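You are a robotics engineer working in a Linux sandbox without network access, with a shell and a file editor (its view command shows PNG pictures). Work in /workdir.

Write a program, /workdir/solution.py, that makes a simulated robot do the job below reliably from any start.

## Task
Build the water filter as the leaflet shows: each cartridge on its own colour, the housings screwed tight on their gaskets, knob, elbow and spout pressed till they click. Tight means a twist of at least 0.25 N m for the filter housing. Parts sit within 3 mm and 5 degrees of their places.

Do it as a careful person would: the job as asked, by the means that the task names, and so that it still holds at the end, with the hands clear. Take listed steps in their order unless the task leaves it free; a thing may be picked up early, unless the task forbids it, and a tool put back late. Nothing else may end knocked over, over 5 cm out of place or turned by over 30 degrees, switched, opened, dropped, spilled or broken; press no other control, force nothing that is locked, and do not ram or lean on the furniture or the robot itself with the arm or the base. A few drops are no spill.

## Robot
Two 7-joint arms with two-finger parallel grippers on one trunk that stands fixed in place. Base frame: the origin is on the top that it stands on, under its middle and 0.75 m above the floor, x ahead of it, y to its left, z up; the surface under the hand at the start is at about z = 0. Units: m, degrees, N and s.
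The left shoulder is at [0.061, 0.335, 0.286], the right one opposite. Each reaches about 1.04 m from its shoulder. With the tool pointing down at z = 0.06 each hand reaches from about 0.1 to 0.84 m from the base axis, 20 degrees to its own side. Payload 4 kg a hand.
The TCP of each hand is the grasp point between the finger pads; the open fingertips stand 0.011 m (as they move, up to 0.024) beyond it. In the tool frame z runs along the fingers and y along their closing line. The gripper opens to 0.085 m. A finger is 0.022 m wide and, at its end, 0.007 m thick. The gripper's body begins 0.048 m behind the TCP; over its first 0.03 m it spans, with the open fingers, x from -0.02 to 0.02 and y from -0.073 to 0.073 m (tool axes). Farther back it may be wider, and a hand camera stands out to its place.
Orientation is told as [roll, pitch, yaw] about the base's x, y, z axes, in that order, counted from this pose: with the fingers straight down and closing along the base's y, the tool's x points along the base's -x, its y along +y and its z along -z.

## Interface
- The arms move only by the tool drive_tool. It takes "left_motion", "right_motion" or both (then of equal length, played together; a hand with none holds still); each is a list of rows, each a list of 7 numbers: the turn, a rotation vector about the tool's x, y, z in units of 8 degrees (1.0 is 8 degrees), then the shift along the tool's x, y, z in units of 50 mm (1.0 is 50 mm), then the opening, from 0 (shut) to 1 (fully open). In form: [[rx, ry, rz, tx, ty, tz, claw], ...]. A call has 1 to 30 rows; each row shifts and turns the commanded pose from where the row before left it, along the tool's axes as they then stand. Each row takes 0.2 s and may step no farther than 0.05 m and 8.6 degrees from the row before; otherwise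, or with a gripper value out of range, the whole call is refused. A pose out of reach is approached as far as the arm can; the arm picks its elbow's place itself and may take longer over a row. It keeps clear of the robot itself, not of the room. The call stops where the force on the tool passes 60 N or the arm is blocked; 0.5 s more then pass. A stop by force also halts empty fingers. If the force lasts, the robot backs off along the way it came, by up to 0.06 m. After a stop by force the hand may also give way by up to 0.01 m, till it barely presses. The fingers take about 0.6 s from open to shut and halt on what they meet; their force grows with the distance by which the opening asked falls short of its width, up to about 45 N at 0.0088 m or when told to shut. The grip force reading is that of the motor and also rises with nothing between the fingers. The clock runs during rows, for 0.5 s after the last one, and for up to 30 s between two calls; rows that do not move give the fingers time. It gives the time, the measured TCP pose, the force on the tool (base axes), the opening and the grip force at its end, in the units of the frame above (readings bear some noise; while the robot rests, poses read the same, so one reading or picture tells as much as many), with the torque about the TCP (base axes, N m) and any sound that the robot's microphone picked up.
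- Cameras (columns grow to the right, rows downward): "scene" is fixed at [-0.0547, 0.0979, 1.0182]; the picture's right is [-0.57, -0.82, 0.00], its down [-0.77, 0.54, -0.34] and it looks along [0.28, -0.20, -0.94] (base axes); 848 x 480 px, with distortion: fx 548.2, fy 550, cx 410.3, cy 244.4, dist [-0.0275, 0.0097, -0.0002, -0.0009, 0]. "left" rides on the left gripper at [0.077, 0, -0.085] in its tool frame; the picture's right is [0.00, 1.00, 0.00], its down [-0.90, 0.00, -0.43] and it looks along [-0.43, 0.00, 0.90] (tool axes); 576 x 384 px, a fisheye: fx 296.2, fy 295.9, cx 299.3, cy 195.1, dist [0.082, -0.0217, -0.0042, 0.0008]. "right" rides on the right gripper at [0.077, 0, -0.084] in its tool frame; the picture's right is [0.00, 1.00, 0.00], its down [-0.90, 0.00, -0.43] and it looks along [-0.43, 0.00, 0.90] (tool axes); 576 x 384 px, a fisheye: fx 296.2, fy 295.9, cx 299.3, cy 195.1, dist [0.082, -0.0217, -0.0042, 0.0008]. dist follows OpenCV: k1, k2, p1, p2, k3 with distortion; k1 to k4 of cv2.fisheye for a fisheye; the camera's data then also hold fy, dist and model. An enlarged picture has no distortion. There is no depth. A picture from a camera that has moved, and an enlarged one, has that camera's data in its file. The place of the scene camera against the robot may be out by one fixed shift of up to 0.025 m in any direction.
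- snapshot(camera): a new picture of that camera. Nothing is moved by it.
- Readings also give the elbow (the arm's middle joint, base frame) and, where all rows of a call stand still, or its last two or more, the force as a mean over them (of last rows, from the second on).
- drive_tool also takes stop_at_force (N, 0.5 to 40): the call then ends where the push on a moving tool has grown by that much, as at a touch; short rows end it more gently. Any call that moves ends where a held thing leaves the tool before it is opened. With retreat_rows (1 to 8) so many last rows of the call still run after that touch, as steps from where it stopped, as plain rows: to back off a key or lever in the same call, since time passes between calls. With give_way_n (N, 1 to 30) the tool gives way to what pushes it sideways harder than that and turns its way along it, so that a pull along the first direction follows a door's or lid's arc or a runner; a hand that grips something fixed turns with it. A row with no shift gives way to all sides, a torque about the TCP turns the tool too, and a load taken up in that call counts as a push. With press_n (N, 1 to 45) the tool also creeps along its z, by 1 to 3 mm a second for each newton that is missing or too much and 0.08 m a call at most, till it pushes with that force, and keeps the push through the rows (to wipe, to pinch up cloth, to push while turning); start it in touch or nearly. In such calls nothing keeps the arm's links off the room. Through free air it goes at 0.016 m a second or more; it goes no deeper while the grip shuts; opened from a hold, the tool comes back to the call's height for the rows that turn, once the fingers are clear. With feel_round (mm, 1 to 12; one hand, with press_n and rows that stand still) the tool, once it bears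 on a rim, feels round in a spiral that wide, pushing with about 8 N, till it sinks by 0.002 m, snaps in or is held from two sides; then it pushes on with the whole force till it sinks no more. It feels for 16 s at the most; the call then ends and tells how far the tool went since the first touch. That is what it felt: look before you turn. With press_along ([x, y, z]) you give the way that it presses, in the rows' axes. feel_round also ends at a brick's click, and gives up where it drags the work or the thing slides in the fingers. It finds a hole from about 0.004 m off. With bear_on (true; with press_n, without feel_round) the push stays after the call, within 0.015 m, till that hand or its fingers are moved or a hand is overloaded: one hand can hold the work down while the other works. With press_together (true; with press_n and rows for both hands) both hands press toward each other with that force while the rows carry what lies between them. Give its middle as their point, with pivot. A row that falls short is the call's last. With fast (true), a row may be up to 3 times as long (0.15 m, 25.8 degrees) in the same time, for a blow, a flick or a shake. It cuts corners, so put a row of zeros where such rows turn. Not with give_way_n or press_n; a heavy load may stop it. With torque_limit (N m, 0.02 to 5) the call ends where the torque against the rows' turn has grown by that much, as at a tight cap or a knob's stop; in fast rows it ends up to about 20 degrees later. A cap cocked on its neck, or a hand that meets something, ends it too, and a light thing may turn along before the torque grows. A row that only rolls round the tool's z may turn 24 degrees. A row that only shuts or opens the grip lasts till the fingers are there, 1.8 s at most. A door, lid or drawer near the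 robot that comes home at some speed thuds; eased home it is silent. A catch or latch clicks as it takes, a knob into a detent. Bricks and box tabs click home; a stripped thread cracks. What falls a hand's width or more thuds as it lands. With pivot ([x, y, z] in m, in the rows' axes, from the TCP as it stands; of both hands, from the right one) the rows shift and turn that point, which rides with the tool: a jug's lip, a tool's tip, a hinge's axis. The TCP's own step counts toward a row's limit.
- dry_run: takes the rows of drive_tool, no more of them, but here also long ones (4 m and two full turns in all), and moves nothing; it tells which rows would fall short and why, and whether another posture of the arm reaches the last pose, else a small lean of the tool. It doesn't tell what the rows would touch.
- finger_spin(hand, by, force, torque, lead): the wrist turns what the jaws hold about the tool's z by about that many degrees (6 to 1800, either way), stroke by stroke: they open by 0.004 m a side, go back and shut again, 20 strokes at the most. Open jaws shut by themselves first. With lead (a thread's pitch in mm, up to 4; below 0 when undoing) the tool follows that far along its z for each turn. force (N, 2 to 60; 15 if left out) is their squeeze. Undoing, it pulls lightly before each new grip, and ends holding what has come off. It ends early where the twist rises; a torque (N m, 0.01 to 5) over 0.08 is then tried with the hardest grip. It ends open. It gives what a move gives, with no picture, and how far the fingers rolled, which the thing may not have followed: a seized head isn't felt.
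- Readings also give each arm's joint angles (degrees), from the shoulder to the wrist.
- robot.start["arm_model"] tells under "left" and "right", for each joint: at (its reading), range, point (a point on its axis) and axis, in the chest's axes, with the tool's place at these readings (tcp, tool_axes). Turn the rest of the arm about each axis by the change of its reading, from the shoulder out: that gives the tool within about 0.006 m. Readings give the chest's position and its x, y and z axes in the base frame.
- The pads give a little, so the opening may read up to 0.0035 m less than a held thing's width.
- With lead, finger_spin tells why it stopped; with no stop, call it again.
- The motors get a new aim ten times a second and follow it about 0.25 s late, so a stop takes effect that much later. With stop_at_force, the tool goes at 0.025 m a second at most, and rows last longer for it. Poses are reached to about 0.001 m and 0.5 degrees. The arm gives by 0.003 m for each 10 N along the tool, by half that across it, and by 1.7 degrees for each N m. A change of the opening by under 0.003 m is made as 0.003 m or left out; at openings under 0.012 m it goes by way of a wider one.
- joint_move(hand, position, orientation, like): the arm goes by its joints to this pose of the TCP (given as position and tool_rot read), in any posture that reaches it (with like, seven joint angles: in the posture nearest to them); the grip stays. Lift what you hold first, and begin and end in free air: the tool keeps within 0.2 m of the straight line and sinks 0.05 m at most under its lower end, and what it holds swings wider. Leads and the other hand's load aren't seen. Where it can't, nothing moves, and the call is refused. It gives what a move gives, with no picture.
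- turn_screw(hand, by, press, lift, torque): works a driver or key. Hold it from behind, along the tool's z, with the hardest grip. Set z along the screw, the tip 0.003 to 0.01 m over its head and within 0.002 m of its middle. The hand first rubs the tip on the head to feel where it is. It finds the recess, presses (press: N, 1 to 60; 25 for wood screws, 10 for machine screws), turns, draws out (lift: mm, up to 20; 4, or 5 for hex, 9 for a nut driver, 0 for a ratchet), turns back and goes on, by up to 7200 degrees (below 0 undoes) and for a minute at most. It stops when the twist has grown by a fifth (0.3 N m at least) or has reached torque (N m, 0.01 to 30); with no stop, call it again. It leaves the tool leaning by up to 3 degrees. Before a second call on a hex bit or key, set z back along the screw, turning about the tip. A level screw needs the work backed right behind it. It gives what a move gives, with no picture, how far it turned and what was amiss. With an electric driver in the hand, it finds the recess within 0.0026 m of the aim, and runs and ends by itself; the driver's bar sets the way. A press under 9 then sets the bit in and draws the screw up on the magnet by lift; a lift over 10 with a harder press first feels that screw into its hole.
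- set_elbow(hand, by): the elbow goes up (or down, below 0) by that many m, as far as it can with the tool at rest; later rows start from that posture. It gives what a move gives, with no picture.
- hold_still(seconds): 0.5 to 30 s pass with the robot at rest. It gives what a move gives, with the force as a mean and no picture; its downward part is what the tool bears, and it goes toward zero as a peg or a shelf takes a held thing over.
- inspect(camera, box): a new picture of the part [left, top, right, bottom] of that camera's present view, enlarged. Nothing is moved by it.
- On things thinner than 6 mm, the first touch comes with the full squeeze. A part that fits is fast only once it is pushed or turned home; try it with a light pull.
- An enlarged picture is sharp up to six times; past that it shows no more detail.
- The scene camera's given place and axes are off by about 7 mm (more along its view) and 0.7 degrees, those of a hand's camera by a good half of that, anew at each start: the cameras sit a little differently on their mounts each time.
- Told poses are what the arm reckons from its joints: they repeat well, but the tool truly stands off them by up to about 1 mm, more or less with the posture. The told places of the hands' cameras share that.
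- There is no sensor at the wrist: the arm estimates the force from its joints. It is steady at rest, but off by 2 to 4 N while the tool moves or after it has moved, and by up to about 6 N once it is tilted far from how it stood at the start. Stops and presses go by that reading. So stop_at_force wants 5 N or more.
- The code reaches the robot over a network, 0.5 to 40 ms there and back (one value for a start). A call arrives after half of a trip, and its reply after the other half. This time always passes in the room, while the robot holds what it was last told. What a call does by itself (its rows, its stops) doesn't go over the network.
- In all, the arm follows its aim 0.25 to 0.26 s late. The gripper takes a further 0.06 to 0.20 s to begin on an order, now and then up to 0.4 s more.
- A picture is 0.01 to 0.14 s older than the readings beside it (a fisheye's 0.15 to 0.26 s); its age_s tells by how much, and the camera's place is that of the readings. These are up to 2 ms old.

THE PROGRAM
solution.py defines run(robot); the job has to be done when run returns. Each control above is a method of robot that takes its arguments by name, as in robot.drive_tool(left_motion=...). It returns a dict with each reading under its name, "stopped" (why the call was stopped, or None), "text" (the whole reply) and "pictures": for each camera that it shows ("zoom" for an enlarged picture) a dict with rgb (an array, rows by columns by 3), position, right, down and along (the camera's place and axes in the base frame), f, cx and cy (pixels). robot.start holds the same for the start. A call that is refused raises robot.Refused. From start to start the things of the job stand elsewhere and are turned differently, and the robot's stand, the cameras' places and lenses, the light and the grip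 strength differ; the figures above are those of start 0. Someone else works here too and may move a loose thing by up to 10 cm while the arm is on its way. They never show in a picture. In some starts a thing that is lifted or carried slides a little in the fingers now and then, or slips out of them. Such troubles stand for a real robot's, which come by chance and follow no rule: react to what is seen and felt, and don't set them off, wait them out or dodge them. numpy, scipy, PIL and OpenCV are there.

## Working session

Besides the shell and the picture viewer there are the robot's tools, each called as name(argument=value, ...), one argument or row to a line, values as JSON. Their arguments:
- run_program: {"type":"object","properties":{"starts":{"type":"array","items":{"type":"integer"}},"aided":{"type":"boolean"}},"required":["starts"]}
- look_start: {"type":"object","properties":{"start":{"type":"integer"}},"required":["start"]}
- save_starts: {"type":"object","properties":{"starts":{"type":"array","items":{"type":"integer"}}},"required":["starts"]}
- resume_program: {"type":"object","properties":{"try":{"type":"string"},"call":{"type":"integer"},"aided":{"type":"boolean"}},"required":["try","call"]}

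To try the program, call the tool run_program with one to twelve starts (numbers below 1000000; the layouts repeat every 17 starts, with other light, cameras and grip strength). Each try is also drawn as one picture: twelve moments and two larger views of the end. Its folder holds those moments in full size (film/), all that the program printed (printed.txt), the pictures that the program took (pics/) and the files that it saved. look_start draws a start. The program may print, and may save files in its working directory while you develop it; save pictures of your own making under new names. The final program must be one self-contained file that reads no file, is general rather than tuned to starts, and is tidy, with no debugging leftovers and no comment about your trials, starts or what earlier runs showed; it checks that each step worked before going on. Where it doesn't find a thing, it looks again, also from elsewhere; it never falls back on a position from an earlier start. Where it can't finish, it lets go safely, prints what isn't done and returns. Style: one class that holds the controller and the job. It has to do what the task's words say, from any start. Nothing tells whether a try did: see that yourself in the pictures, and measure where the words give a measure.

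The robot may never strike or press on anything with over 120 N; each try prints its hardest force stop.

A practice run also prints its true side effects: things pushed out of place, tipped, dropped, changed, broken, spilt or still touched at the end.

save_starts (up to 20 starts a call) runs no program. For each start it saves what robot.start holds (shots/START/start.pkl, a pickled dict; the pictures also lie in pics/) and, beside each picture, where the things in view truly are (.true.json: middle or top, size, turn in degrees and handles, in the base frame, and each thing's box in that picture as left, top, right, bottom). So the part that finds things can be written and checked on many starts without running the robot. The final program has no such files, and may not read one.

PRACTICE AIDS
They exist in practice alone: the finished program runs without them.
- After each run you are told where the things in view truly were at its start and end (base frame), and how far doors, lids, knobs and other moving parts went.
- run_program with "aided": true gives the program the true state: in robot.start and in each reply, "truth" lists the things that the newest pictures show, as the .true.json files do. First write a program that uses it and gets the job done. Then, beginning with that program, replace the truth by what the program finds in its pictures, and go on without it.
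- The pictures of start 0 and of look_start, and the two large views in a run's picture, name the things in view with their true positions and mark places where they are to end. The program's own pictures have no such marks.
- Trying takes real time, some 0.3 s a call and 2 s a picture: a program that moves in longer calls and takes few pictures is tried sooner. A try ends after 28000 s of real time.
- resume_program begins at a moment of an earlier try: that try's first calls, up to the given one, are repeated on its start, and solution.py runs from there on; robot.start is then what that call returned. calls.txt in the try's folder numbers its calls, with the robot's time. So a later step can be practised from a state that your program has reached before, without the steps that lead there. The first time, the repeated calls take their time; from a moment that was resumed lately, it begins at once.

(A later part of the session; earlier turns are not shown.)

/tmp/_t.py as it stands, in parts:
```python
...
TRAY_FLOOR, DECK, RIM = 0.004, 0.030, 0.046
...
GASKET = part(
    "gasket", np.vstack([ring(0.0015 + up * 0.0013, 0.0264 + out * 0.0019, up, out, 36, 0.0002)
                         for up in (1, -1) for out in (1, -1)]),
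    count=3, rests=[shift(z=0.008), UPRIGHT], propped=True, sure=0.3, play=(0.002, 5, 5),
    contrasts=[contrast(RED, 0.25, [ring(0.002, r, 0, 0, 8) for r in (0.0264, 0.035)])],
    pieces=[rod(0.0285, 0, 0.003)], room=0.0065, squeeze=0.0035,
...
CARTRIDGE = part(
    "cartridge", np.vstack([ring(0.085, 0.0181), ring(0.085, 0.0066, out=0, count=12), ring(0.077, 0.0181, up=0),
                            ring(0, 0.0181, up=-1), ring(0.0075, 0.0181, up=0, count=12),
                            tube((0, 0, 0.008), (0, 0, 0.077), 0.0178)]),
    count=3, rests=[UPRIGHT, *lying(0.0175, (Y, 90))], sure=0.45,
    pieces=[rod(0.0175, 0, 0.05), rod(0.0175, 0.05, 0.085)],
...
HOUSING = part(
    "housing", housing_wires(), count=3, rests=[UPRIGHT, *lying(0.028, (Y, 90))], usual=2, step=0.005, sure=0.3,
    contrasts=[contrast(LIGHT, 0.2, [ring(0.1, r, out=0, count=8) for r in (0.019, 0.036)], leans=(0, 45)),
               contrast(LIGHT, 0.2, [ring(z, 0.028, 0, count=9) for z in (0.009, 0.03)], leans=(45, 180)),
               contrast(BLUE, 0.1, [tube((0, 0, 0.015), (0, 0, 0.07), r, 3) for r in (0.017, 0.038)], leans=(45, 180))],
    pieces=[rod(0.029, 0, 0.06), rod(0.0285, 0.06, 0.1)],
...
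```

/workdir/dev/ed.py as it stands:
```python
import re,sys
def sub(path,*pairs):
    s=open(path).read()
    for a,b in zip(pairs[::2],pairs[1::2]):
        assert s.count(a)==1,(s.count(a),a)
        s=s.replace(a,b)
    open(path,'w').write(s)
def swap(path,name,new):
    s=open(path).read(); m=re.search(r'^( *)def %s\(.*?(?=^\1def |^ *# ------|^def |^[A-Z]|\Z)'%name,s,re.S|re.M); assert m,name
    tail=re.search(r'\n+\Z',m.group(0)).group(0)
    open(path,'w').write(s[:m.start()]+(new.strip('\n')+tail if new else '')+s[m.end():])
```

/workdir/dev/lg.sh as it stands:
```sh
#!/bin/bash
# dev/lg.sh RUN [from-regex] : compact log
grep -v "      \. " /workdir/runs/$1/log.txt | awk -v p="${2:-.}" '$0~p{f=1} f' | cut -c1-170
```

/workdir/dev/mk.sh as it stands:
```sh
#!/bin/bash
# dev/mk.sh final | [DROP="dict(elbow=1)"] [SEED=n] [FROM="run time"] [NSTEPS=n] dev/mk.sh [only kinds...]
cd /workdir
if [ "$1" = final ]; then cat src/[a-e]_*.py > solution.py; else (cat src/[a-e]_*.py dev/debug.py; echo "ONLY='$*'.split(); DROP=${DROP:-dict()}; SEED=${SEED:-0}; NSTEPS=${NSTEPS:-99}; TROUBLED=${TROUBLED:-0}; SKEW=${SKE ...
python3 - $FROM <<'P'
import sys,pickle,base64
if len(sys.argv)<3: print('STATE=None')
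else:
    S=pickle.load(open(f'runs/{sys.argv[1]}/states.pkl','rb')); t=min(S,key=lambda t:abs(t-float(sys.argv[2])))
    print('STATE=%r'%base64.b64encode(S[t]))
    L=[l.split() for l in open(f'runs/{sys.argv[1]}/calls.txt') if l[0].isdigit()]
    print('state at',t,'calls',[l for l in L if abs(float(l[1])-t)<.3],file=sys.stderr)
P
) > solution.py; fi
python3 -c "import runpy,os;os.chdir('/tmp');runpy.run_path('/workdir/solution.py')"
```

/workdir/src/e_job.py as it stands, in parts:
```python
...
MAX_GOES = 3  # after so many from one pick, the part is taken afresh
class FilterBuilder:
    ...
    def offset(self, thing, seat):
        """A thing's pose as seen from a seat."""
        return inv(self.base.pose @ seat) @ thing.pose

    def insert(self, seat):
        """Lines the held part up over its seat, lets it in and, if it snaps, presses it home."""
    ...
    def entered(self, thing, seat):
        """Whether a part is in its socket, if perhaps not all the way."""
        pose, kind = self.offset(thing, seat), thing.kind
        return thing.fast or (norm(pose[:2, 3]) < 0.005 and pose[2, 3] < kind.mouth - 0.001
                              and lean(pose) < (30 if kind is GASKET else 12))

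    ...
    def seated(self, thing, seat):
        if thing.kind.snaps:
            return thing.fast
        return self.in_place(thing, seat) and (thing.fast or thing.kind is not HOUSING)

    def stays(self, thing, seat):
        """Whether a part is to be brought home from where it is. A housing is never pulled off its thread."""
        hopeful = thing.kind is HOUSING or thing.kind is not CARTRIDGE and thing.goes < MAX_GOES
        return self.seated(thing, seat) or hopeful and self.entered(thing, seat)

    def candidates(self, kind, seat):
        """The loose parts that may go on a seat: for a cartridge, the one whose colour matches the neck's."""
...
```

resume_program(
  try="033_start71",
  call=172,
)

```text
start 71: the program ran to its end; ended at 317 s after 20 calls; force stops 0; side effects: none; picture: runs/035_start71/film.png
truly, at the start (base frame, m): water filter base middle [0.369, -0.139, 0.028], turned -36.0 degrees; housing gasket middle [0.347, 0.071, 0.014], turned 0.0 degrees; sediment cartridge middle [0.247, 0.155, 0.047], turned 0.0 degrees; housing gasket middle [0.347, 0.155, 0.014], turned 0.0 degrees; carbon cartridge middle [0.247, 0.239, 0.047], turned 0.0 degrees; housing gasket middle [0.347, 0.239, 0.014], turned 0.0 degrees; mineral cartridge middle [0.247, 0.071, 0.047], turned 0.0 degrees; filter housing middle [0.253, -0.369, 0.054], turned 180.0 degrees; filter housing middle [0.161, -0.473, 0.028], turned 92.0 degrees; filter housing middle [0.253, -0.541, 0.054], turned 180.0 degrees; swivel spout middle [0.355, -0.536, 0.073], turned -180.0 degrees; inlet elbow middle [0.355, -0.439, 0.023], turned 180.0 degrees; tap knob middle [0.355, -0.365, 0.015], turned 180.0 degrees; water filter leaflet middle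 [0.632, -0.132, 0.133], turned -90.0 degrees; filter housing tray middle [0.305, -0.455, 0.011], turned 180.0 degrees; spray bottle trigger middle [0.5, -0.799, 0.097], turned to -0.0 degrees (shut 0.0, open 20.0)
truly, at the end (base frame, m): water filter base middle [0.369, -0.139, 0.028], turned -36.0 degrees; housing gasket middle [0.35, 0.071, 0.014], turned 0.0 degrees; sediment cartridge middle [0.25, 0.154, 0.047], turned 0.0 degrees; housing gasket middle [0.282, -0.11, 0.032], turned -13.0 degrees; carbon cartridge middle [0.251, 0.238, 0.047], turned 0.0 degrees; housing gasket middle [0.35, 0.239, 0.014], turned 0.0 degrees; mineral cartridge middle [0.25, 0.07, 0.047], turned 0.0 degrees; filter housing middle [0.253, -0.369, 0.054], turned 180.0 degrees; filter housing middle [0.161, -0.473, 0.028], turned 92.0 degrees; filter housing middle [0.253, -0.541, 0.054], turned 180.0 degrees; swivel spout middle [0.355, -0.536, 0.073], turned -180.0 degrees; inlet elbow middle [0.31, -0.034, 0.049], turned -37.0 degrees; tap knob middle [0.429, -0.132, 0.053], turned -136.0 degrees
truly, parts that move: spray bottle trigger turns from 0 (shut) to 20 (open) degrees: -0 at the start, -0 to -0 on the way, -0 at the end
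```

```bash
cd /workdir; cut -c1-150 runs/035_start71/log.txt | head -60
```

```text
 287.3 resumed 287.3
 287.3 INSTALL gasket
 287.3   strip_down
 288.3       . d r 1 [279.7, -109.9, 120.3] F [-0.4, 1.3, -0.5] T -0.17 w 0.0508 q [0, -1] 
 290.5       . j r 0 [280.6, -110.4, 119.8] F [-0.4, 1.4, -1.1] T 0.05 w 0.0508 q [-2, 28] 
 291.4       . d r 2 [280.6, -110.2, 86.3] F [0.0, 0.1, -1.6] T 0.09 w 0.0508 q [-2, 27] 
 292.4    follow base #1 0.66 True d (-0.1 -0.0 -0.0|0.0 -0.0 -0.0)
 292.4    examine #2 0.58 (0.6 0.1 34.2|0.3 0.2 0.0) lean 0.4 False
 294.4       . d r 1 [281.1, -109.8, 71.9] F [0.0, 0.8, -1.2] T 0.11 w 0.0508 q [-2, 27] 
 295.3       . d r 1 [280.8, -111.3, 73.5] F [1.1, 1.1, -0.7] T 0.03 w 0.0508 q [-2, 27] 
 296.0       . d r 1 [280.6, -110.0, 73.3] F [1.4, 1.0, -0.9] T 0.02 w 0.0508 q [-2, 26] 
 296.0       . settled (0.3 -0.2 -0.3|-0.2 -0.1 -0.3)
 300.2       . d r 21 [280.4, -110.0, 58.1] F [0.6, 1.2, 2.1] T -0.09 w 0.0508 q [-2, 26] 7 row 18 (right hand): touch
 301.1       . d r 2 [280.5, -109.9, 57.9] F [0.0, 0.5, 6.4] T -0.1 w 0.0512 q [-2, 26] 
 302.0       . d r 2 [280.6, -109.9, 57.8] F [-0.2, 0.1, 9.1] T -0.1 w 0.0512 q [-2, 26] 
 302.9       . d r 2 [280.8, -110.0, 57.6] F [-1.0, -0.7, 14.5] T -0.1 w 0.0515 q [-2, 26] 
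 303.8       . d r 2 [281.2, -110.0, 53.4] F [0.2, -0.6, 7.1] T -0.09 w 0.0512 q [-2, 26] 
 304.5       . d r 1 [281.1, -110.0, 53.5] F [0.4, -0.2, 4.4] T -0.09 w 0.0508 q [-2, 26] 
 304.5    press low
 305.8       . d r 4 [280.7, -110.4, 92.8] F [0.7, -0.4, -1.4] T -0.14 w 0.0508 q [-3, 27] 
 306.9    follow base #3 0.69 True d (0.1 -0.0 0.0|0.0 -0.0 0.0)
 306.9    examine #4 0.63 (0.6 0.2 29.5|-0.1 0.4 0.0) lean 0.4 False
 309.1       . d r 2 [281.1, -110.0, 120.0] F [1.4, 0.0, -1.4] T -0.28 w 0.0508 q [-3, 27] 
 313.0       . j r 0 [355.9, -492.2, 240.8] F [0.8, 0.6, -0.2] T 0.01 w 0.0508 q [3, 16] 
 316.7       . j r 0 [0.2, -630.1, 380.1] F [1.7, -0.4, -1.0] T -0.03 w 0.0508 q [6, 2] 
 316.7 END cpu 3
```

```bash
cd /workdir; cat > /tmp/e1.py <<'E'
import sys,re; sys.path.insert(0,'/workdir/dev')
from ed import sub, swap
P='/workdir/src/e_job.py'
swap(P,'stays','''    def stays(self, thing, seat):
        """Whether a part is to be brought home from where it is: while there is hope, or as it can't be taken off."""
        hopeful = thing.kind is not CARTRIDGE and thing.goes < MAX_GOES
        caught = thing.kind is HOUSING or thing.kind is GASKET and self.offset(thing, seat)[2, 3] < RIM - 0.007
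        return self.seated(thing, seat) or (hopeful or caught) and self.entered(thing, seat)
''')
E
python3 /tmp/e1.py; FROM="033_start76 996.8" dev/mk.sh; grep -n " 996.8" runs/033_start76/calls.txt
```

```text
501:501 996.8 s hold_stillstate at 996.8 calls [['501', '996.8', 's', 'hold_still'], ['502', '996.9', 's', 'inspect']]
```

resume_program(
  try="033_start76",
  call=502,
)

```text
start 76: the program ran to its end; ended at 1379 s after 180 calls; force stops 0; side effects: none; picture: runs/036_start76/film.png
truly, at the start (base frame, m): water filter base middle [0.309, -0.192, 0.028], turned -93.0 degrees; housing gasket middle [0.294, 0.02, 0.014], turned 3.0 degrees; sediment cartridge middle [0.19, 0.099, 0.047], turned 3.0 degrees; housing gasket middle [0.29, 0.104, 0.014], turned 3.0 degrees; carbon cartridge middle [0.185, 0.183, 0.047], turned 3.0 degrees; housing gasket middle [0.285, 0.188, 0.014], turned 3.0 degrees; mineral cartridge middle [0.194, 0.015, 0.047], turned 3.0 degrees; filter housing middle [0.203, -0.414, 0.054], turned -179.0 degrees; filter housing middle [0.014, -0.427, 0.028], turned -25.0 degrees; filter housing middle [0.089, -0.644, 0.028], turned 95.0 degrees; swivel spout middle [0.307, -0.581, 0.073], turned -179.0 degrees; inlet elbow middle [0.306, -0.483, 0.023], turned -179.0 degrees; tap knob middle [0.305, -0.409, 0.015], turned -179.0 degrees; water filter leaflet middle [0.519, -0.128, 0.133], turned -91.0 degrees; filter housing tray middle [0.256, -0.5, 0.011], turned -179.0 degrees
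truly, at the end (base frame, m): water filter base middle [0.307, -0.192, 0.028], turned -92.0 degrees; housing gasket middle [0.282, -0.103, 0.031], turned -13.0 degrees; sediment cartridge middle [0.283, -0.103, 0.073], turned -40.0 degrees; housing gasket middle [0.278, -0.192, 0.032], turned -28.0 degrees; carbon cartridge middle [0.279, -0.191, 0.073], turned 20.0 degrees; housing gasket middle [0.276, -0.278, 0.031], turned 178.0 degrees; mineral cartridge middle [0.276, -0.28, 0.073], turned 16.0 degrees; filter housing middle [0.279, -0.191, 0.083], turned -81.0 degrees; filter housing middle [0.276, -0.279, 0.083], turned 7.0 degrees; filter housing middle [0.283, -0.103, 0.083], turned 116.0 degrees; swivel spout middle [0.368, -0.304, 0.1], turned -90.0 degrees; inlet elbow middle [0.362, -0.084, 0.049], turned -92.0 degrees; tap knob middle [0.347, -0.238, 0.053], turned 168.0 degrees
truly, parts that move: spray bottle trigger turns from 0 (shut) to 20 (open) degrees: -0 at the start, -0 to -0 on the way, -0 at the end
housing: it slipped out of the fingers
```

```bash
cd /workdir; dev/lg.sh 036_start76 | head -60; grep -c leant runs/036_start76/log.txt
```

```text
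 996.8 resumed 996.9
 996.8 INSTALL housing
1015.4    bare spots [[0.44, -0.57, 0.0], [0.24, -0.44, 0.0], [0.23, -0.54, 0.0], [0.45, 0.2, 0.0], [0.4, 0.29, 0.0]]
1015.4   plan housing right cost 9.8 tilt 29 w 0.055 [ 0.0097 -0.4242  0.0273] lean 90 via (440.0 -620.0 28.0|-69.3 69.3 69.3)
1030.8    follow housing #1 0.37 True d (5.9 -1.7 0.3|0.3 -0.2 2.5)
1036.8    follow housing #2 0.23 True d (-0.4 3.2 -0.3|-0.0 0.0 -0.5)
1041.0   set_down
1051.8    load #3 0.25 True d (0.7 0.2 -0.0|0.1 -0.1 0.2)
1061.1   plan housing right cost 5.2 tilt 25 w 0.055 [ 0.4395 -0.5696  0.0272] lean 89 
1069.5    follow housing #4 0.56 True d (-0.0 -2.4 0.3|-0.5 -0.0 -0.1)
1076.0    follow housing #5 0.60 True d (0.3 0.1 0.7|0.2 0.0 -0.0)
1080.5   insert
1082.5    forget housing [ 0.4405 -0.5716  0.1873]
1084.2 !! housing: it slipped out of the fingers
1084.2   find_base
1095.2    follow base #6 0.71 True d (1.0 0.1 -0.1|-0.0 0.0 -0.1)
1106.1   found housing [ 0.4245 -0.643   0.0296] lean 90 0.48  pic 10
1115.0    locate #7 0.50 True [ 0.4244 -0.643   0.0282] lean 90 d (-0.1 -0.0 -1.3|0.0 -0.0 -0.1)
1115.0   plan housing right cost 3.9 tilt 26 w 0.055 [ 0.4244 -0.643   0.0282] lean 90 
1125.4    follow housing #8 0.59 True d (-0.2 -0.6 -0.5|0.2 -0.0 -0.2)
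1130.5    follow housing #9 0.61 True d (0.1 0.3 0.3|0.1 -0.0 0.0)
1134.7   insert
1145.4    load #10 0.67 True d (1.7 -0.1 0.7|0.1 2.3 -0.1)
1145.4    follow base #11 0.50 True d (-0.1 0.3 0.2|-0.0 -0.0 -0.1)
1152.9    load #12 0.48 True d (-0.1 -0.2 -0.3|0.1 -0.2 -0.2)
1152.9    follow base #13 0.27 True d (0.2 0.7 0.1|-0.0 0.0 0.1)
1162.8    follow base #14 0.34 True d (0.0 0.1 -0.1|0.0 -0.0 -0.1)
1162.8    examine #15 0.46 (0.4 0.0 42.5|0.1 -0.4 -0.0) lean 0.4 False
1162.8   screw
1173.1    follow housing #16 0.58 True d (-0.9 -1.1 -1.7|0.2 -0.0 -0.0)
1178.4    follow housing #17 0.57 True d (0.0 -0.2 0.3|-0.0 0.0 0.0)
1299.8    follow base #18 0.74 True d (-1.2 -0.9 0.0|0.0 -0.0 -0.2)
1299.8    examine #19 0.54 (0.3 -0.6 32.6|-0.0 -0.1 0.0) lean 0.1 True
1299.8 INSTALL spout
1299.8   plan spout right cost 4.8 tilt 36 w 0.009 [ 0.3059 -0.5798  0.0722] lean 2 
1309.9    follow spout #20 0.50 True d (1.9 1.2 0.2|0.1 0.0 -1.9)
1317.0    follow spout #21 0.39 True d (0.5 -0.3 0.2|-0.1 0.0 -0.0)
1319.8   draw_out
1328.7    follow holder #22 0.46 True d (-1.2 -0.5 -0.1|-0.0 -0.1 0.0)
1328.7   insert
1347.4    load #23 0.36 True d (0.7 -0.4 -0.5|0.0 0.5 0.0)
1347.4    follow base #24 0.65 True d (0.6 0.7 0.0|-0.0 -0.0 -0.0)
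1351.3    load #25 0.42 True d (0.1 -0.1 -0.0|0.0 0.1 -0.0)
1351.3    follow base #26 0.75 True d (0.1 0.1 -0.0|0.0 -0.0 -0.0)
1366.8    press clicked
1373.1    follow base #27 0.72 True d (0.1 -0.2 0.1|-0.0 -0.0 -0.1)
1373.1    examine #28 0.35 (-0.4 -0.4 30.4|-0.5 0.4 2.2) lean 0.6 True
1378.6 END cpu 33
0
```

```bash
cd /workdir; dev/mk.sh; awk 'length>120' src/*.py | head; cp -r src /tmp/src_037
```

```text
(no output)
```

run_program(
  starts=[85,86,87,88,89,90,91,92,93,94,95,96],
)

```text
start 85: the program ran to its end; ended at 1154 s after 552 calls; force stops 0; side effects: none; picture: runs/037_start85/film.png
truly, at the start (base frame, m): water filter base middle [0.334, -0.084, 0.028], turned 14.0 degrees; housing gasket middle [0.342, 0.175, 0.014], turned 1.0 degrees; sediment cartridge middle [0.24, 0.257, 0.047], turned 1.0 degrees; housing gasket middle [0.34, 0.259, 0.014], turned 1.0 degrees; carbon cartridge middle [0.238, 0.341, 0.047], turned 1.0 degrees; housing gasket middle [0.338, 0.343, 0.014], turned 1.0 degrees; mineral cartridge middle [0.242, 0.173, 0.047], turned 1.0 degrees; filter housing middle [0.253, -0.269, 0.054], turned 180.0 degrees; filter housing middle [0.253, -0.355, 0.054], turned 180.0 degrees; filter housing middle [0.289, -0.439, 0.032], turned -166.0 degrees; swivel spout middle [0.355, -0.436, 0.073], turned -180.0 degrees; inlet elbow middle [0.355, -0.339, 0.023], turned 180.0 degrees; tap knob middle [0.355, -0.265, 0.015], turned 180.0 degrees; water filter leaflet middle [0.608, -0.053, 0.133], turned -87.0 degrees; spray bottle trigger middle [0.5, -0.699, 0.097], turned to -0.0 degrees (shut 0.0, open 20.0); filter housing tray middle [0.305, -0.355, 0.011], turned 180.0 degrees
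truly, at the end (base frame, m): water filter base middle [0.333, -0.082, 0.028], turned 13.0 degrees; housing gasket middle [0.253, -0.13, 0.031], turned -74.0 degrees; sediment cartridge middle [0.254, -0.13, 0.073], turned 75.0 degrees; housing gasket middle [0.338, -0.109, 0.031], turned -133.0 degrees; carbon cartridge middle [0.34, -0.109, 0.073], turned 10.0 degrees; housing gasket middle [0.424, -0.089, 0.032], turned -140.0 degrees; mineral cartridge middle [0.426, -0.089, 0.073], turned -50.0 degrees; filter housing middle [0.34, -0.109, 0.083], turned -145.0 degrees; filter housing middle [0.254, -0.13, 0.083], turned -117.0 degrees; filter housing middle [0.425, -0.089, 0.083], turned 126.0 degrees; swivel spout middle [0.427, 0.007, 0.1], turned 9.0 degrees; inlet elbow middle [0.214, -0.058, 0.049], turned 13.0 degrees; tap knob middle [0.366, -0.031, 0.053], turned 168.0 degrees
truly, parts that move: spray bottle trigger turns from 0 (shut) to 20 (open) degrees: -0 at the start, -0 to -0 on the way, -0 at the end

start 86: the program did not end by itself; ended at 134 s after 48 calls; force stops 0; side effects: none; picture: runs/037_start86/film.png
truly, at the start (base frame, m): water filter base middle [0.296, -0.208, 0.028], turned -160.0 degrees; housing gasket middle [0.287, 0.037, 0.014], turned -1.0 degrees; sediment cartridge middle [0.188, 0.122, 0.047], turned -1.0 degrees; housing gasket middle [0.288, 0.121, 0.014], turned -1.0 degrees; carbon cartridge middle [0.19, 0.206, 0.047], turned -1.0 degrees; housing gasket middle [0.29, 0.205, 0.014], turned -1.0 degrees; mineral cartridge middle [0.187, 0.038, 0.047], turned -1.0 degrees; filter housing middle [0.203, -0.419, 0.054], turned 180.0 degrees; filter housing middle [0.091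, -0.476, 0.028], turned 105.0 degrees; filter housing middle [0.225, -0.504, 0.032], turned -120.0 degrees; swivel spout middle [0.305, -0.586, 0.073], turned -180.0 degrees; inlet elbow middle [0.305, -0.489, 0.023], turned 180.0 degrees; tap knob middle [0.305, -0.415, 0.015], turned 180.0 degrees; filter cartridge tray middle [0.246, 0.121, 0.006], turned -1.0 degrees; water filter leaflet middle [0.576, -0.212, 0.133], turned -88.0 degrees; filter housing tray middle [0.255, -0.505, 0.011], turned 180.0 degrees
truly, at the end (base frame, m): water filter base middle [0.296, -0.208, 0.028], turned -160.0 degrees; housing gasket middle [0.287, 0.037, 0.014], turned -1.0 degrees; sediment cartridge middle [0.188, 0.122, 0.047], turned -1.0 degrees; housing gasket middle [0.288, 0.121, 0.014], turned -1.0 degrees; carbon cartridge middle [0.19, 0.206, 0.047], turned -1.0 degrees; housing gasket middle [0.29, 0.205, 0.014], turned -1.0 degrees; mineral cartridge middle [0.187, 0.038, 0.047], turned -1.0 degrees; filter housing middle [0.203, -0.419, 0.054], turned 180.0 degrees; filter housing middle [0.091, -0.476, 0.028], turned 105.0 degrees; filter housing middle [0.225, -0.504, 0.032], turned -120.0 degrees; swivel spout middle [0.305, -0.586, 0.073], turned -180.0 degrees; inlet elbow middle [0.305, -0.489, 0.023], turned 180.0 degrees; tap knob middle [0.305, -0.415, 0.015], turned 180.0 degrees; filter housing tray middle [0.255, -0.505, 0.011], turned 180.0 degrees
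truly, parts that move: spray bottle trigger turns from 0 (shut) to 20 (open) degrees: -0 at the start, -0 to -0 on the way, -0 at the end

start 87: the program ran to its end; ended at 1774 s after 969 calls; force stops 0; side effects: none; picture: runs/037_start87/film.png
truly, at the start (base frame, m): water filter base middle [0.29, -0.193, 0.028], turned -99.0 degrees; housing gasket middle [0.297, 0.021, 0.014], turned 0.0 degrees; sediment cartridge middle [0.197, 0.105, 0.047], turned 0.0 degrees; housing gasket middle [0.297, 0.105, 0.014], turned 0.0 degrees; carbon cartridge middle [0.197, 0.189, 0.047], turned 0.0 degrees; housing gasket middle [0.297, 0.189, 0.014], turned 0.0 degrees; mineral cartridge middle [0.197, 0.021, 0.047], turned 0.0 degrees; filter housing middle [0.203, -0.419, 0.054], turned 180.0 degrees; filter housing middle [0.094, -0.554, 0.028], turned -148.0 degrees; filter housing middle [0.226, -0.595, 0.032], turned -142.0 degrees; swivel spout middle [0.305, -0.586, 0.073], turned -180.0 degrees; inlet elbow middle [0.305, -0.489, 0.023], turned 180.0 degrees; tap knob middle [0.305, -0.415, 0.015], turned 180.0 degrees; water filter leaflet middle [0.527, -0.114, 0.133], turned -100.0 degrees; spray bottle trigger middle [0.45, -0.849, 0.097], turned to -0.0 degrees (shut 0.0, open 20.0); filter housing tray middle [0.255, -0.505, 0.011], turned 180.0 degrees
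truly, at the end (base frame, m): water filter base middle [0.29, -0.193, 0.028], turned -99.0 degrees; housing gasket middle [0.276, -0.101, 0.032], turned -19.0 degrees; sediment cartridge middle [0.2, 0.102, 0.047], turned 1.0 degrees; housing gasket middle [0.261, -0.188, 0.032], turned -84.0 degrees; carbon cartridge middle [0.198, 0.186, 0.047], turned 1.0 degrees; housing gasket middle [0.277, -0.101, 0.035], turned 111.0 degrees; mineral cartridge middle [0.202, 0.017, 0.047], turned 1.0 degrees; filter housing middle [0.203, -0.419, 0.054], turned 180.0 degrees; filter housing middle [0.094, -0.554, 0.028], turned -148.0 degrees; filter housing middle [0.234, -0.565, 0.032], turned 75.0 degrees; swivel spout middle [0.305, -0.586, 0.073], turned -180.0 degrees; inlet elbow middle [0.358, -0.093, 0.049], turned -100.0 degrees; tap knob middle [0.324, -0.243, 0.053], turned 171.0 degrees
truly, parts that move: spray bottle trigger turns from 0 (shut) to 20 (open) degrees: -0 at the start, -0 to -0 on the way, -0 at the end
gasket: it slipped out of the fingers
gasket: it slipped out of the fingers
gasket: not found: gasket
gasket: the left hand met something
gasket: the left hand met something
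gasket: the left hand met something
gasket: the left hand met something
gasket: the left hand met something
gasket: the left hand met something
gasket: the left hand met something
gasket: the left hand met something
gasket: the left hand met something
gasket: the left hand met something
gasket: the left hand met something
gasket: the left hand met something
gasket: the left hand met something
Stopped, as the gasket couldn't be fitted. Not done: gasket, cartridge, cartridge, cartridge, housing, housing, housing, spout

start 88: the program ran to its end; ended at 1175 s after 566 calls; force stops 0; side effects: none; picture: runs/037_start88/film.png
truly, at the start (base frame, m): water filter base middle [0.369, -0.139, 0.028], turned -36.0 degrees; housing gasket middle [0.347, 0.071, 0.014], turned 0.0 degrees; sediment cartridge middle [0.247, 0.155, 0.047], turned 0.0 degrees; housing gasket middle [0.347, 0.155, 0.014], turned 0.0 degrees; carbon cartridge middle [0.247, 0.239, 0.047], turned 0.0 degrees; housing gasket middle [0.347, 0.239, 0.014], turned 0.0 degrees; mineral cartridge middle [0.247, 0.071, 0.047], turned 0.0 degrees; filter housing middle [0.253, -0.369, 0.054], turned 180.0 degrees; filter housing middle [0.161, -0.473, 0.028], turned 92.0 degrees; filter housing middle [0.253, -0.541, 0.054], turned 180.0 degrees; swivel spout middle [0.355, -0.536, 0.073], turned -180.0 degrees; inlet elbow middle [0.355, -0.439, 0.023], turned 180.0 degrees; tap knob middle [0.355, -0.365, 0.015], turned 180.0 degrees; water filter leaflet middle [0.632, -0.132, 0.133], turned -90.0 degrees; filter housing tray middle [0.305, -0.455, 0.011], turned 180.0 degrees; spray bottle trigger middle [0.5, -0.799, 0.097], turned to -0.0 degrees (shut 0.0, open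 20.0)
truly, at the end (base frame, m): water filter base middle [0.366, -0.142, 0.028], turned -36.0 degrees; housing gasket middle [0.279, -0.113, 0.031], turned 43.0 degrees; sediment cartridge middle [0.278, -0.112, 0.073], turned -47.0 degrees; housing gasket middle [0.35, -0.164, 0.031], turned 6.0 degrees; carbon cartridge middle [0.349, -0.164, 0.073], turned -76.0 degrees; housing gasket middle [0.421, -0.217, 0.031], turned -163.0 degrees; mineral cartridge middle [0.42, -0.217, 0.073], turned -76.0 degrees; filter housing middle [0.278, -0.112, 0.083], turned -50.0 degrees; filter housing middle [0.42, -0.216, 0.083], turned -70.0 degrees; filter housing middle [0.349, -0.164, 0.083], turned -156.0 degrees; swivel spout middle [0.494, -0.155, 0.1], turned -39.0 degrees; inlet elbow middle [0.307, -0.036, 0.049], turned -36.0 degrees; tap knob middle [0.426, -0.134, 0.053], turned -131.0 degrees
truly, parts that move: spray bottle trigger turns from 0 (shut) to 20 (open) degrees: -0 at the start, -0 to -0 on the way, -0 at the end

start 89: the program ran to its end; ended at 1309 s after 600 calls; force stops 0; side effects: none; picture: runs/037_start89/film.png
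truly, at the start (base frame, m): water filter base middle [0.338, -0.2, 0.028], turned 49.0 degrees; housing gasket middle [0.347, 0.021, 0.014], turned 0.0 degrees; sediment cartridge middle [0.247, 0.105, 0.047], turned 0.0 degrees; housing gasket middle [0.347, 0.105, 0.014], turned 0.0 degrees; carbon cartridge middle [0.247, 0.189, 0.047], turned 0.0 degrees; housing gasket middle [0.347, 0.189, 0.014], turned 0.0 degrees; mineral cartridge middle [0.247, 0.021, 0.047], turned 0.0 degrees; filter housing middle [0.253, -0.419, 0.054], turned 180.0 degrees; filter housing middle [0.16, -0.517, 0.028], turned -106.0 degrees; filter housing middle [0.286, -0.6, 0.032], turned -70.0 degrees; swivel spout middle [0.355, -0.586, 0.073], turned -180.0 degrees; inlet elbow middle [0.355, -0.489, 0.023], turned 180.0 degrees; tap knob middle [0.355, -0.415, 0.015], turned 180.0 degrees; water filter leaflet middle [0.614, -0.178, 0.133], turned -86.0 degrees; filter housing tray middle [0.305, -0.505, 0.011], turned 180.0 degrees; filter cartridge tray middle [0.305, 0.105, 0.006], turned 0.0 degrees
truly, at the end (base frame, m): water filter base middle [0.335, -0.198, 0.028], turned 51.0 degrees; housing gasket middle [0.302, -0.283, 0.031], turned -112.0 degrees; sediment cartridge middle [0.302, -0.283, 0.073], turned -59.0 degrees; housing gasket middle [0.358, -0.216, 0.031], turned -34.0 degrees; carbon cartridge middle [0.357, -0.215, 0.073], turned -43.0 degrees; housing gasket middle [0.412, -0.147, 0.031], turned -25.0 degrees; mineral cartridge middle [0.412, -0.147, 0.073], turned -29.0 degrees; filter housing middle [0.357, -0.215, 0.083], turned -145.0 degrees; filter housing middle [0.302, -0.284, 0.083], turned -87.0 degrees; filter housing middle [0.413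, -0.147, 0.083], turned 105.0 degrees; swivel spout middle [0.354, -0.071, 0.1], turned 52.0 degrees; inlet elbow middle [0.227, -0.251, 0.049], turned 51.0 degrees; tap knob middle [0.33, -0.137, 0.053], turned -172.0 degrees
truly, parts that move: spray bottle trigger turns from 0 (shut) to 20 (open) degrees: -0 at the start, -0 to -0 on the way, -0 at the end
housing: the housing isn't where it was

start 90: the program ran to its end; ended at 1298 s after 627 calls; force stops 0; side effects: none; picture: runs/037_start90/film.png
truly, at the start (base frame, m): water filter base middle [0.357, -0.124, 0.028], turned 24.0 degrees; housing gasket middle [0.347, 0.071, 0.014], turned 0.0 degrees; sediment cartridge middle [0.247, 0.155, 0.047], turned 0.0 degrees; housing gasket middle [0.347, 0.155, 0.014], turned 0.0 degrees; carbon cartridge middle [0.247, 0.239, 0.047], turned 0.0 degrees; housing gasket middle [0.347, 0.239, 0.014], turned 0.0 degrees; mineral cartridge middle [0.247, 0.071, 0.047], turned 0.0 degrees; filter housing middle [0.253, -0.365, 0.054], turned -176.0 degrees; filter housing middle [0.259, -0.451, 0.054], turned -176.0 degrees; filter housing middle [0.173, -0.589, 0.028], turned 129.0 degrees; swivel spout middle [0.366, -0.525, 0.073], turned -176.0 degrees; inlet elbow middle [0.359, -0.428, 0.023], turned -176.0 degrees; tap knob middle [0.354, -0.354, 0.015], turned -176.0 degrees; water filter leaflet middle [0.636, -0.131, 0.133], turned -90.0 degrees; filter housing tray middle [0.311, -0.448, 0.011], turned -176.0 degrees; spray bottle trigger middle [0.5, -0.799, 0.097], turned to -0.0 degrees (shut 0.0, open 20.0)
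truly, at the end (base frame, m): water filter base middle [0.356, -0.122, 0.028], turned 25.0 degrees; housing gasket middle [0.288, -0.186, 0.031], turned -19.0 degrees; sediment cartridge middle [0.288, -0.185, 0.073], turned -65.0 degrees; housing gasket middle [0.367, -0.147, 0.031], turned -58.0 degrees; carbon cartridge middle [0.369, -0.148, 0.073], turned -48.0 degrees; housing gasket middle [0.447, -0.11, 0.032], turned -121.0 degrees; mineral cartridge middle [0.448, -0.109, 0.073], turned 25.0 degrees; filter housing middle [0.289, -0.185, 0.083], turned -139.0 degrees; filter housing middle [0.368, -0.147, 0.083], turned -64.0 degrees; filter housing middle [0.448, -0.11, 0.083], turned 79.0 degrees; swivel spout middle [0.428, -0.016, 0.1], turned 24.0 degrees; inlet elbow middle [0.235, -0.124, 0.049], turned 26.0 degrees; tap knob middle [0.378, -0.065, 0.053], turned -130.0 degrees
truly, parts that move: spray bottle trigger turns from 0 (shut) to 20 (open) degrees: -0 at the start, -0 to -0 on the way, -0 at the end
knob: the knob isn't where it was

start 91: the program ran to its end; ended at 1303 s after 626 calls; force stops 0; side effects: none; picture: runs/037_start91/film.png
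truly, at the start (base frame, m): water filter base middle [0.355, -0.184, 0.028], turned -90.0 degrees; housing gasket middle [0.284, 0.023, 0.014], turned -4.0 degrees; sediment cartridge middle [0.19, 0.114, 0.047], turned -4.0 degrees; housing gasket middle [0.29, 0.107, 0.014], turned -4.0 degrees; carbon cartridge middle [0.196, 0.197, 0.047], turned -4.0 degrees; housing gasket middle [0.296, 0.19, 0.014], turned -4.0 degrees; mineral cartridge middle [0.185, 0.03, 0.047], turned -4.0 degrees; filter housing middle [0.203, -0.419, 0.054], turned 180.0 degrees; filter housing middle [0.068, -0.448, 0.028], turned 164.0 degrees; filter housing middle [0.247, -0.55, 0.032], turned 132.0 degrees; swivel spout middle [0.305, -0.586, 0.073], turned 180.0 degrees; inlet elbow middle [0.305, -0.489, 0.023], turned 180.0 degrees; tap knob middle [0.305, -0.415, 0.015], turned 180.0 degrees; spray bottle trigger middle [0.45, -0.849, 0.097], turned to -0.0 degrees (shut 0.0, open 20.0); water filter leaflet middle [0.559, -0.231, 0.133], turned -95.0 degrees; filter housing tray middle [0.255, -0.505, 0.011], turned 180.0 degrees
truly, at the end (base frame, m): water filter base middle [0.348, -0.183, 0.028], turned -88.0 degrees; housing gasket middle [0.318, -0.096, 0.031], turned -31.0 degrees; sediment cartridge middle [0.317, -0.095, 0.073], turned -37.0 degrees; housing gasket middle [0.32, -0.184, 0.031], turned -21.0 degrees; carbon cartridge middle [0.32, -0.184, 0.073], turned -17.0 degrees; housing gasket middle [0.323, -0.271, 0.031], turned 59.0 degrees; mineral cartridge middle [0.322, -0.271, 0.073], turned -31.0 degrees; filter housing middle [0.32, -0.184, 0.083], turned -86.0 degrees; filter housing middle [0.322, -0.272, 0.083], turned 138.0 degrees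; filter housing middle [0.317, -0.096, 0.083], turned 10.0 degrees; swivel spout middle [0.416, -0.292, 0.1], turned -90.0 degrees; inlet elbow middle [0.395, -0.072, 0.049], turned -89.0 degrees; tap knob middle [0.391, -0.226, 0.053], turned -109.0 degrees
truly, parts that move: spray bottle trigger turns from 0 (shut) to 20 (open) degrees: -0 at the start, -0 to -0 on the way, -0 at the end
elbow: the right hand met something
housing: the housing isn't where it was
spout: the spout isn't where it was

start 92: the program ran to its end; ended at 1259 s after 600 calls; force stops 0; side effects: none; picture: runs/037_start92/film.png
truly, at the start (base frame, m): water filter base middle [0.384, -0.154, 0.028], turned -91.0 degrees; housing gasket middle [0.335, 0.071, 0.014], turned -1.0 degrees; sediment cartridge middle [0.236, 0.157, 0.047], turned -1.0 degrees; housing gasket middle [0.336, 0.155, 0.014], turned -1.0 degrees; carbon cartridge middle [0.238, 0.241, 0.047], turned -1.0 degrees; housing gasket middle [0.338, 0.239, 0.014], turned -1.0 degrees; mineral cartridge middle [0.235, 0.073, 0.047], turned -1.0 degrees; filter housing middle [0.256, -0.365, 0.054], turned 179.0 degrees; filter housing middle [0.254, -0.451, 0.054], turned 179.0 degrees; filter housing middle [0.286, -0.522, 0.032], turned -76.0 degrees; swivel spout middle [0.355, -0.533, 0.073], turned 179.0 degrees; inlet elbow middle [0.357, -0.435, 0.023], turned 179.0 degrees; tap knob middle [0.358, -0.362, 0.015], turned 179.0 degrees; water filter leaflet middle [0.609, -0.178, 0.133], turned -90.0 degrees; filter housing tray middle [0.306, -0.451, 0.011], turned 179.0 degrees; spray bottle trigger middle [0.5, -0.799, 0.097], turned to -0.0 degrees (shut 0.0, open 20.0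)
truly, at the end (base frame, m): water filter base middle [0.381, -0.153, 0.028], turned -90.0 degrees; housing gasket middle [0.353, -0.066, 0.031], turned -13.0 degrees; sediment cartridge middle [0.351, -0.065, 0.073], turned 1.0 degrees; housing gasket middle [0.354, -0.154, 0.032], turned 11.0 degrees; carbon cartridge middle [0.353, -0.153, 0.073], turned -26.0 degrees; housing gasket middle [0.352, -0.241, 0.031], turned -124.0 degrees; mineral cartridge middle [0.353, -0.241, 0.073], turned -4.0 degrees; filter housing middle [0.352, -0.065, 0.083], turned -134.0 degrees; filter housing middle [0.353, -0.153, 0.083], turned -60.0 degrees; filter housing middle [0.353, -0.241, 0.083], turned -27.0 degrees; swivel spout middle [0.446, -0.263, 0.1], turned -90.0 degrees; inlet elbow middle [0.43, -0.043, 0.049], turned -91.0 degrees; tap knob middle [0.423, -0.197, 0.053], turned -174.0 degrees
truly, parts that move: spray bottle trigger turns from 0 (shut) to 20 (open) degrees: -0 at the start, -0 to -0 on the way, -0 at the end
housing: the housing isn't where it was

start 93: the program ran to its end; ended at 1439 s after 713 calls; force stops 0; side effects: none; picture: runs/037_start93/film.png
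truly, at the start (base frame, m): water filter base middle [0.309, -0.192, 0.028], turned -93.0 degrees; housing gasket middle [0.294, 0.02, 0.014], turned 3.0 degrees; sediment cartridge middle [0.19, 0.099, 0.047], turned 3.0 degrees; housing gasket middle [0.29, 0.104, 0.014], turned 3.0 degrees; carbon cartridge middle [0.185, 0.183, 0.047], turned 3.0 degrees; housing gasket middle [0.285, 0.188, 0.014], turned 3.0 degrees; mineral cartridge middle [0.194, 0.015, 0.047], turned 3.0 degrees; filter housing middle [0.203, -0.414, 0.054], turned -179.0 degrees; filter housing middle [0.014, -0.427, 0.028], turned -25.0 degrees; filter housing middle [0.089, -0.644, 0.028], turned 95.0 degrees; swivel spout middle [0.307, -0.581, 0.073], turned -179.0 degrees; inlet elbow middle [0.306, -0.483, 0.023], turned -179.0 degrees; tap knob middle [0.305, -0.409, 0.015], turned -179.0 degrees; water filter leaflet middle [0.519, -0.128, 0.133], turned -91.0 degrees; filter housing tray middle [0.256, -0.5, 0.011], turned -179.0 degrees; filter cartridge tray middle [0.248, 0.102, 0.006], turned 3.0 degrees
truly, at the end (base frame, m): water filter base middle [0.304, -0.191, 0.028], turned -90.0 degrees; housing gasket middle [0.277, -0.104, 0.031], turned 5.0 degrees; sediment cartridge middle [0.276, -0.103, 0.073], turned 9.0 degrees; housing gasket middle [0.276, -0.192, 0.031], turned -30.0 degrees; carbon cartridge middle [0.276, -0.191, 0.073], turned 16.0 degrees; housing gasket middle [0.277, -0.279, 0.032], turned -72.0 degrees; mineral cartridge middle [0.276, -0.279, 0.073], turned -54.0 degrees; filter housing middle [0.276, -0.191, 0.083], turned -84.0 degrees; filter housing middle [0.276, -0.279, 0.083], turned 40.0 degrees; filter housing middle [0.276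, -0.103, 0.083], turned 121.0 degrees; swivel spout middle [0.369, -0.301, 0.1], turned -89.0 degrees; inlet elbow middle [0.354, -0.081, 0.049], turned -90.0 degrees; tap knob middle [0.346, -0.235, 0.053], turned -176.0 degrees
truly, parts that move: spray bottle trigger turns from 0 (shut) to 20 (open) degrees: -0 at the start, -0 to -0 on the way, -0 at the end
gasket: it slipped out of the fingers
gasket: it slipped out of the fingers
gasket: it slipped out of the fingers
housing: the right hand met something

start 94: the program ran to its end; ended at 1307 s after 622 calls; force stops 0; side effects: none; picture: runs/037_start94/film.png
truly, at the start (base frame, m): water filter base middle [0.302, -0.112, 0.028], turned 148.0 degrees; housing gasket middle [0.297, 0.121, 0.014], turned 0.0 degrees; sediment cartridge middle [0.197, 0.205, 0.047], turned 0.0 degrees; housing gasket middle [0.297, 0.205, 0.014], turned 0.0 degrees; carbon cartridge middle [0.197, 0.289, 0.047], turned 0.0 degrees; housing gasket middle [0.297, 0.289, 0.014], turned 0.0 degrees; mineral cartridge middle [0.197, 0.121, 0.047], turned 0.0 degrees; filter housing middle [0.203, -0.319, 0.054], turned 180.0 degrees; filter housing middle [0.186, -0.408, 0.032], turned -97.0 degrees; filter housing middle [0.203, -0.491, 0.054], turned 180.0 degrees; swivel spout middle [0.305, -0.486, 0.073], turned -180.0 degrees; inlet elbow middle [0.305, -0.389, 0.023], turned 180.0 degrees; tap knob middle [0.305, -0.315, 0.015], turned 180.0 degrees; water filter leaflet middle [0.583, -0.084, 0.133], turned -91.0 degrees; spray bottle trigger middle [0.45, -0.748, 0.097], turned to -0.0 degrees (shut 0.0, open 20.0); filter housing tray middle [0.255, -0.405, 0.011], turned 180.0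 degrees
truly, at the end (base frame, m): water filter base middle [0.3, -0.114, 0.028], turned 150.0 degrees; housing gasket middle [0.39, -0.135, 0.031], turned -14.0 degrees; sediment cartridge middle [0.39, -0.134, 0.073], turned -45.0 degrees; housing gasket middle [0.314, -0.091, 0.031], turned 6.0 degrees; carbon cartridge middle [0.314, -0.091, 0.073], turned -126.0 degrees; housing gasket middle [0.239, -0.046, 0.031], turned 66.0 degrees; mineral cartridge middle [0.238, -0.045, 0.073], turned -50.0 degrees; filter housing middle [0.39, -0.134, 0.083], turned 141.0 degrees; filter housing middle [0.238, -0.046, 0.083], turned 33.0 degrees; filter housing middle [0.314, -0.09, 0.083], turned -138.0 degrees; swivel spout middle [0.171, -0.115, 0.1], turned 147.0 degrees; inlet elbow middle [0.37, -0.213, 0.049], turned 151.0 degrees; tap knob middle [0.241, -0.128, 0.053], turned 166.0 degrees
truly, parts that move: spray bottle trigger turns from 0 (shut) to 20 (open) degrees: -0 at the start, -0 to -0 on the way, -0 at the end
cartridge: the cartridge isn't where it was
housing: the housing doesn't sit right
housing: the housing isn't where it was

start 95: the program ran to its end; ended at 762 s after 297 calls; force stops 0; side effects: none; picture: runs/037_start95/film.png
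truly, at the start (base frame, m): water filter base middle [0.381, -0.163, 0.028], turned -94.0 degrees; housing gasket middle [0.347, 0.071, 0.014], turned 0.0 degrees; sediment cartridge middle [0.247, 0.155, 0.047], turned 0.0 degrees; housing gasket middle [0.347, 0.155, 0.014], turned 0.0 degrees; carbon cartridge middle [0.247, 0.239, 0.047], turned 0.0 degrees; housing gasket middle [0.347, 0.239, 0.014], turned 0.0 degrees; mineral cartridge middle [0.247, 0.071, 0.047], turned 0.0 degrees; filter housing middle [0.253, -0.369, 0.054], turned 180.0 degrees; filter housing middle [0.247, -0.478, 0.032], turned -73.0 degrees; filter housing middle [0.168, -0.605, 0.028], turned -85.0 degrees; swivel spout middle [0.355, -0.536, 0.073], turned -180.0 degrees; inlet elbow middle [0.355, -0.439, 0.023], turned 180.0 degrees; tap knob middle [0.355, -0.365, 0.015], turned 180.0 degrees; water filter leaflet middle [0.615, -0.141, 0.133], turned -94.0 degrees; filter housing tray middle [0.305, -0.455, 0.011], turned 180.0 degrees; filter cartridge tray middle [0.305, 0.155, 0.006], turned 0.0 degrees
truly, at the end (base frame, m): water filter base middle [0.381, -0.163, 0.028], turned -94.0 degrees; housing gasket middle [0.347, 0.071, 0.014], turned 0.0 degrees; sediment cartridge middle [0.247, 0.155, 0.047], turned 0.0 degrees; housing gasket middle [0.347, 0.155, 0.014], turned 0.0 degrees; carbon cartridge middle [0.247, 0.239, 0.047], turned 0.0 degrees; housing gasket middle [0.347, 0.239, 0.014], turned 0.0 degrees; mineral cartridge middle [0.247, 0.071, 0.047], turned 0.0 degrees; filter housing middle [0.253, -0.369, 0.054], turned -180.0 degrees; filter housing middle [0.288, -0.494, 0.032], turned -22.0 degrees; filter housing middle [0.168, -0.605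, 0.028], turned -85.0 degrees; swivel spout middle [0.355, -0.536, 0.073], turned -180.0 degrees; inlet elbow middle [0.484, -0.126, 0.009], turned -91.0 degrees; tap knob middle [0.355, -0.365, 0.015], turned -180.0 degrees
truly, parts that move: spray bottle trigger turns from 0 (shut) to 20 (open) degrees: -0 at the start, -0 to -0 on the way, -0 at the end
elbow: it slipped out of the fingers
elbow: there is no way to bring it to its seat
elbow: there is no way to bring it to its seat
elbow: there is no way to bring it to its seat
elbow: there is no way to bring it to its seat
elbow: there is no way to bring it to its seat
elbow: there is no way to bring it to its seat
elbow: there is no way to bring it to its seat
elbow: there is no way to bring it to its seat
elbow: there is no way to bring it to its seat
elbow: there is no way to bring it to its seat
elbow: there is no way to bring it to its seat
elbow: there is no way to bring it to its seat
elbow: there is no way to bring it to its seat
elbow: there is no way to bring it to its seat
elbow: there is no way to bring it to its seat
Stopped, as the elbow couldn't be fitted. Not done: elbow, knob, gasket, gasket, gasket, cartridge, cartridge, cartridge, housing, housing, housing, spout

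start 96: the program ran to its end; ended at 1337 s after 640 calls; force stops 0; side effects: none; picture: runs/037_start96/film.png
truly, at the start (base frame, m): water filter base middle [0.298, -0.188, 0.028], turned 25.0 degrees; housing gasket middle [0.296, 0.035, 0.014], turned 5.0 degrees; sediment cartridge middle [0.188, 0.11, 0.047], turned 5.0 degrees; housing gasket middle [0.288, 0.119, 0.014], turned 5.0 degrees; carbon cartridge middle [0.18, 0.193, 0.047], turned 5.0 degrees; housing gasket middle [0.28, 0.203, 0.014], turned 5.0 degrees; mineral cartridge middle [0.196, 0.026, 0.047], turned 5.0 degrees; filter housing middle [0.203, -0.419, 0.054], turned 180.0 degrees; filter housing middle [0.101, -0.543, 0.028], turned -36.0 degrees; filter housing middle [0.217, -0.54, 0.032], turned -54.0 degrees; swivel spout middle [0.305, -0.586, 0.073], turned -180.0 degrees; inlet elbow middle [0.305, -0.489, 0.023], turned 180.0 degrees; tap knob middle [0.305, -0.415, 0.015], turned 180.0 degrees; spray bottle trigger middle [0.45, -0.849, 0.097], turned to -0.0 degrees (shut 0.0, open 20.0); water filter leaflet middle [0.577, -0.237, 0.133], turned -88.0 degrees; filter housing tray middle [0.255, -0.505, 0.011], turned 180.0 degrees
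truly, at the end (base frame, m): water filter base middle [0.295, -0.184, 0.028], turned 26.0 degrees; housing gasket middle [0.227, -0.247, 0.032], turned -128.0 degrees; sediment cartridge middle [0.227, -0.248, 0.073], turned 41.0 degrees; housing gasket middle [0.306, -0.21, 0.031], turned -38.0 degrees; carbon cartridge middle [0.306, -0.209, 0.073], turned -39.0 degrees; housing gasket middle [0.386, -0.17, 0.031], turned -6.0 degrees; mineral cartridge middle [0.386, -0.171, 0.073], turned -53.0 degrees; filter housing middle [0.307, -0.209, 0.083], turned -117.0 degrees; filter housing middle [0.228, -0.247, 0.083], turned -91.0 degrees; filter housing middle [0.386, -0.171, 0.083], turned 163.0 degrees; swivel spout middle [0.365, -0.077, 0.1], turned 27.0 degrees; inlet elbow middle [0.174, -0.186, 0.049], turned 24.0 degrees; tap knob middle [0.316, -0.127, 0.053], turned 176.0 degrees
truly, parts that move: spray bottle trigger turns from 0 (shut) to 20 (open) degrees: -0 at the start, -0 to -0 on the way, -0 at the end
housing: the housing isn't where it was
```

```bash
cd /workdir; ls runs/037_start86 runs/037_start86/pics | head -60; cat runs/037_start86/printed.txt | tail -20; tail -12 runs/037_start86/log.txt | cut -c1-200; tail -5 runs/037_start86/calls.txt; for r in runs/037_*; do tail -1 $r/log.txt; done
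```

```text
runs/037_start86:
calls.txt
film
film.png
fit001.jpg
log.txt
pics
printed.txt
solution.py

runs/037_start86/pics:
000_left.json
000_left.png
000_right.json
000_right.png
000_scene.json
000_scene.png
005_zoom.json
005_zoom.png
007_zoom.json
007_zoom.png
012_zoom.json
012_zoom.png
017_zoom.json
017_zoom.png
023_zoom.json
023_zoom.png
028_zoom.json
028_zoom.png
031_zoom.json
031_zoom.png
036_zoom.json
036_zoom.png
040_zoom.json
040_zoom.png
046_zoom.json
046_zoom.png
050_zoom.json
050_zoom.png
054_zoom.json
054_zoom.png
059_zoom.json
059_zoom.png
064_zoom.json
064_zoom.png
  91.7   found spout [ 0.3046 -0.5859  0.072 ] lean 3 0.31  pic 11
 105.7       . j r 0 [229.3, -565.5, 342.7] F [0.7, 0.4, -0.1] T 0.21 w 0.0851 q [2, 0] 
 118.6       . j r 0 [-0.3, -630.3, 380.4] F [0.7, -0.9, 2.1] T 0.23 w 0.0851 q [12, 1] 
 121.3       . j l 0 [266.6, 181.5, 340.5] F [0.0, -3.0, -3.4] T 0.11 w 0.0851 q [-1, 1] 
 122.4   found gasket [0.2875 0.1202 0.0116] lean 0 0.76  pic 13
 122.4   found gasket [0.289  0.2043 0.0119] lean 0 0.71  pic 13
 122.4   found gasket [0.2862 0.0361 0.0121] lean 0 0.70  pic 13
 122.4   found cartridge [0.1856 0.0373 0.0439] lean 0 0.74 [-0.8473 -0.6313  1.4365] pic 13
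 122.4   found cartridge [0.1868 0.1217 0.0445] lean 0 0.70 [ 0.5687 -0.9681  1.4257] pic 13
 122.4   found cartridge [0.188  0.2065 0.0432] lean 0 0.67 [ 0.0351 -0.055   1.208 ] pic 13
 130.9       . j l 0 [460.2, 420.7, 419.6] F [0.9, -3.6, -1.3] T 0.08 w 0.0851 q [2, 3] 
 132.6       . j r 0 [78.6, -561.7, 342.9] F [0.4, 0.0, 1.0] T 0.3 w 0.0851 q [2, -2] 
44 122.4 s inspect
45 130.9 s joint_move
46 132.6 s joint_move
47 133.7 s hold_still
48 133.7 s inspect
1154.3 END cpu 96
 132.6       . j r 0 [78.6, -561.7, 342.9] F [0.4, 0.0, 1.0] T 0.3 w 0.0851 q [2, -2] 
1774.1 END cpu 263
1174.5 END cpu 109
1309.3 END cpu 148
1298.2 END cpu 118
1303.2 END cpu 144
1259.2 END cpu 126
1438.6 END cpu 156
1307.0 END cpu 121
 761.6 END cpu 251
1336.6 END cpu 125
```

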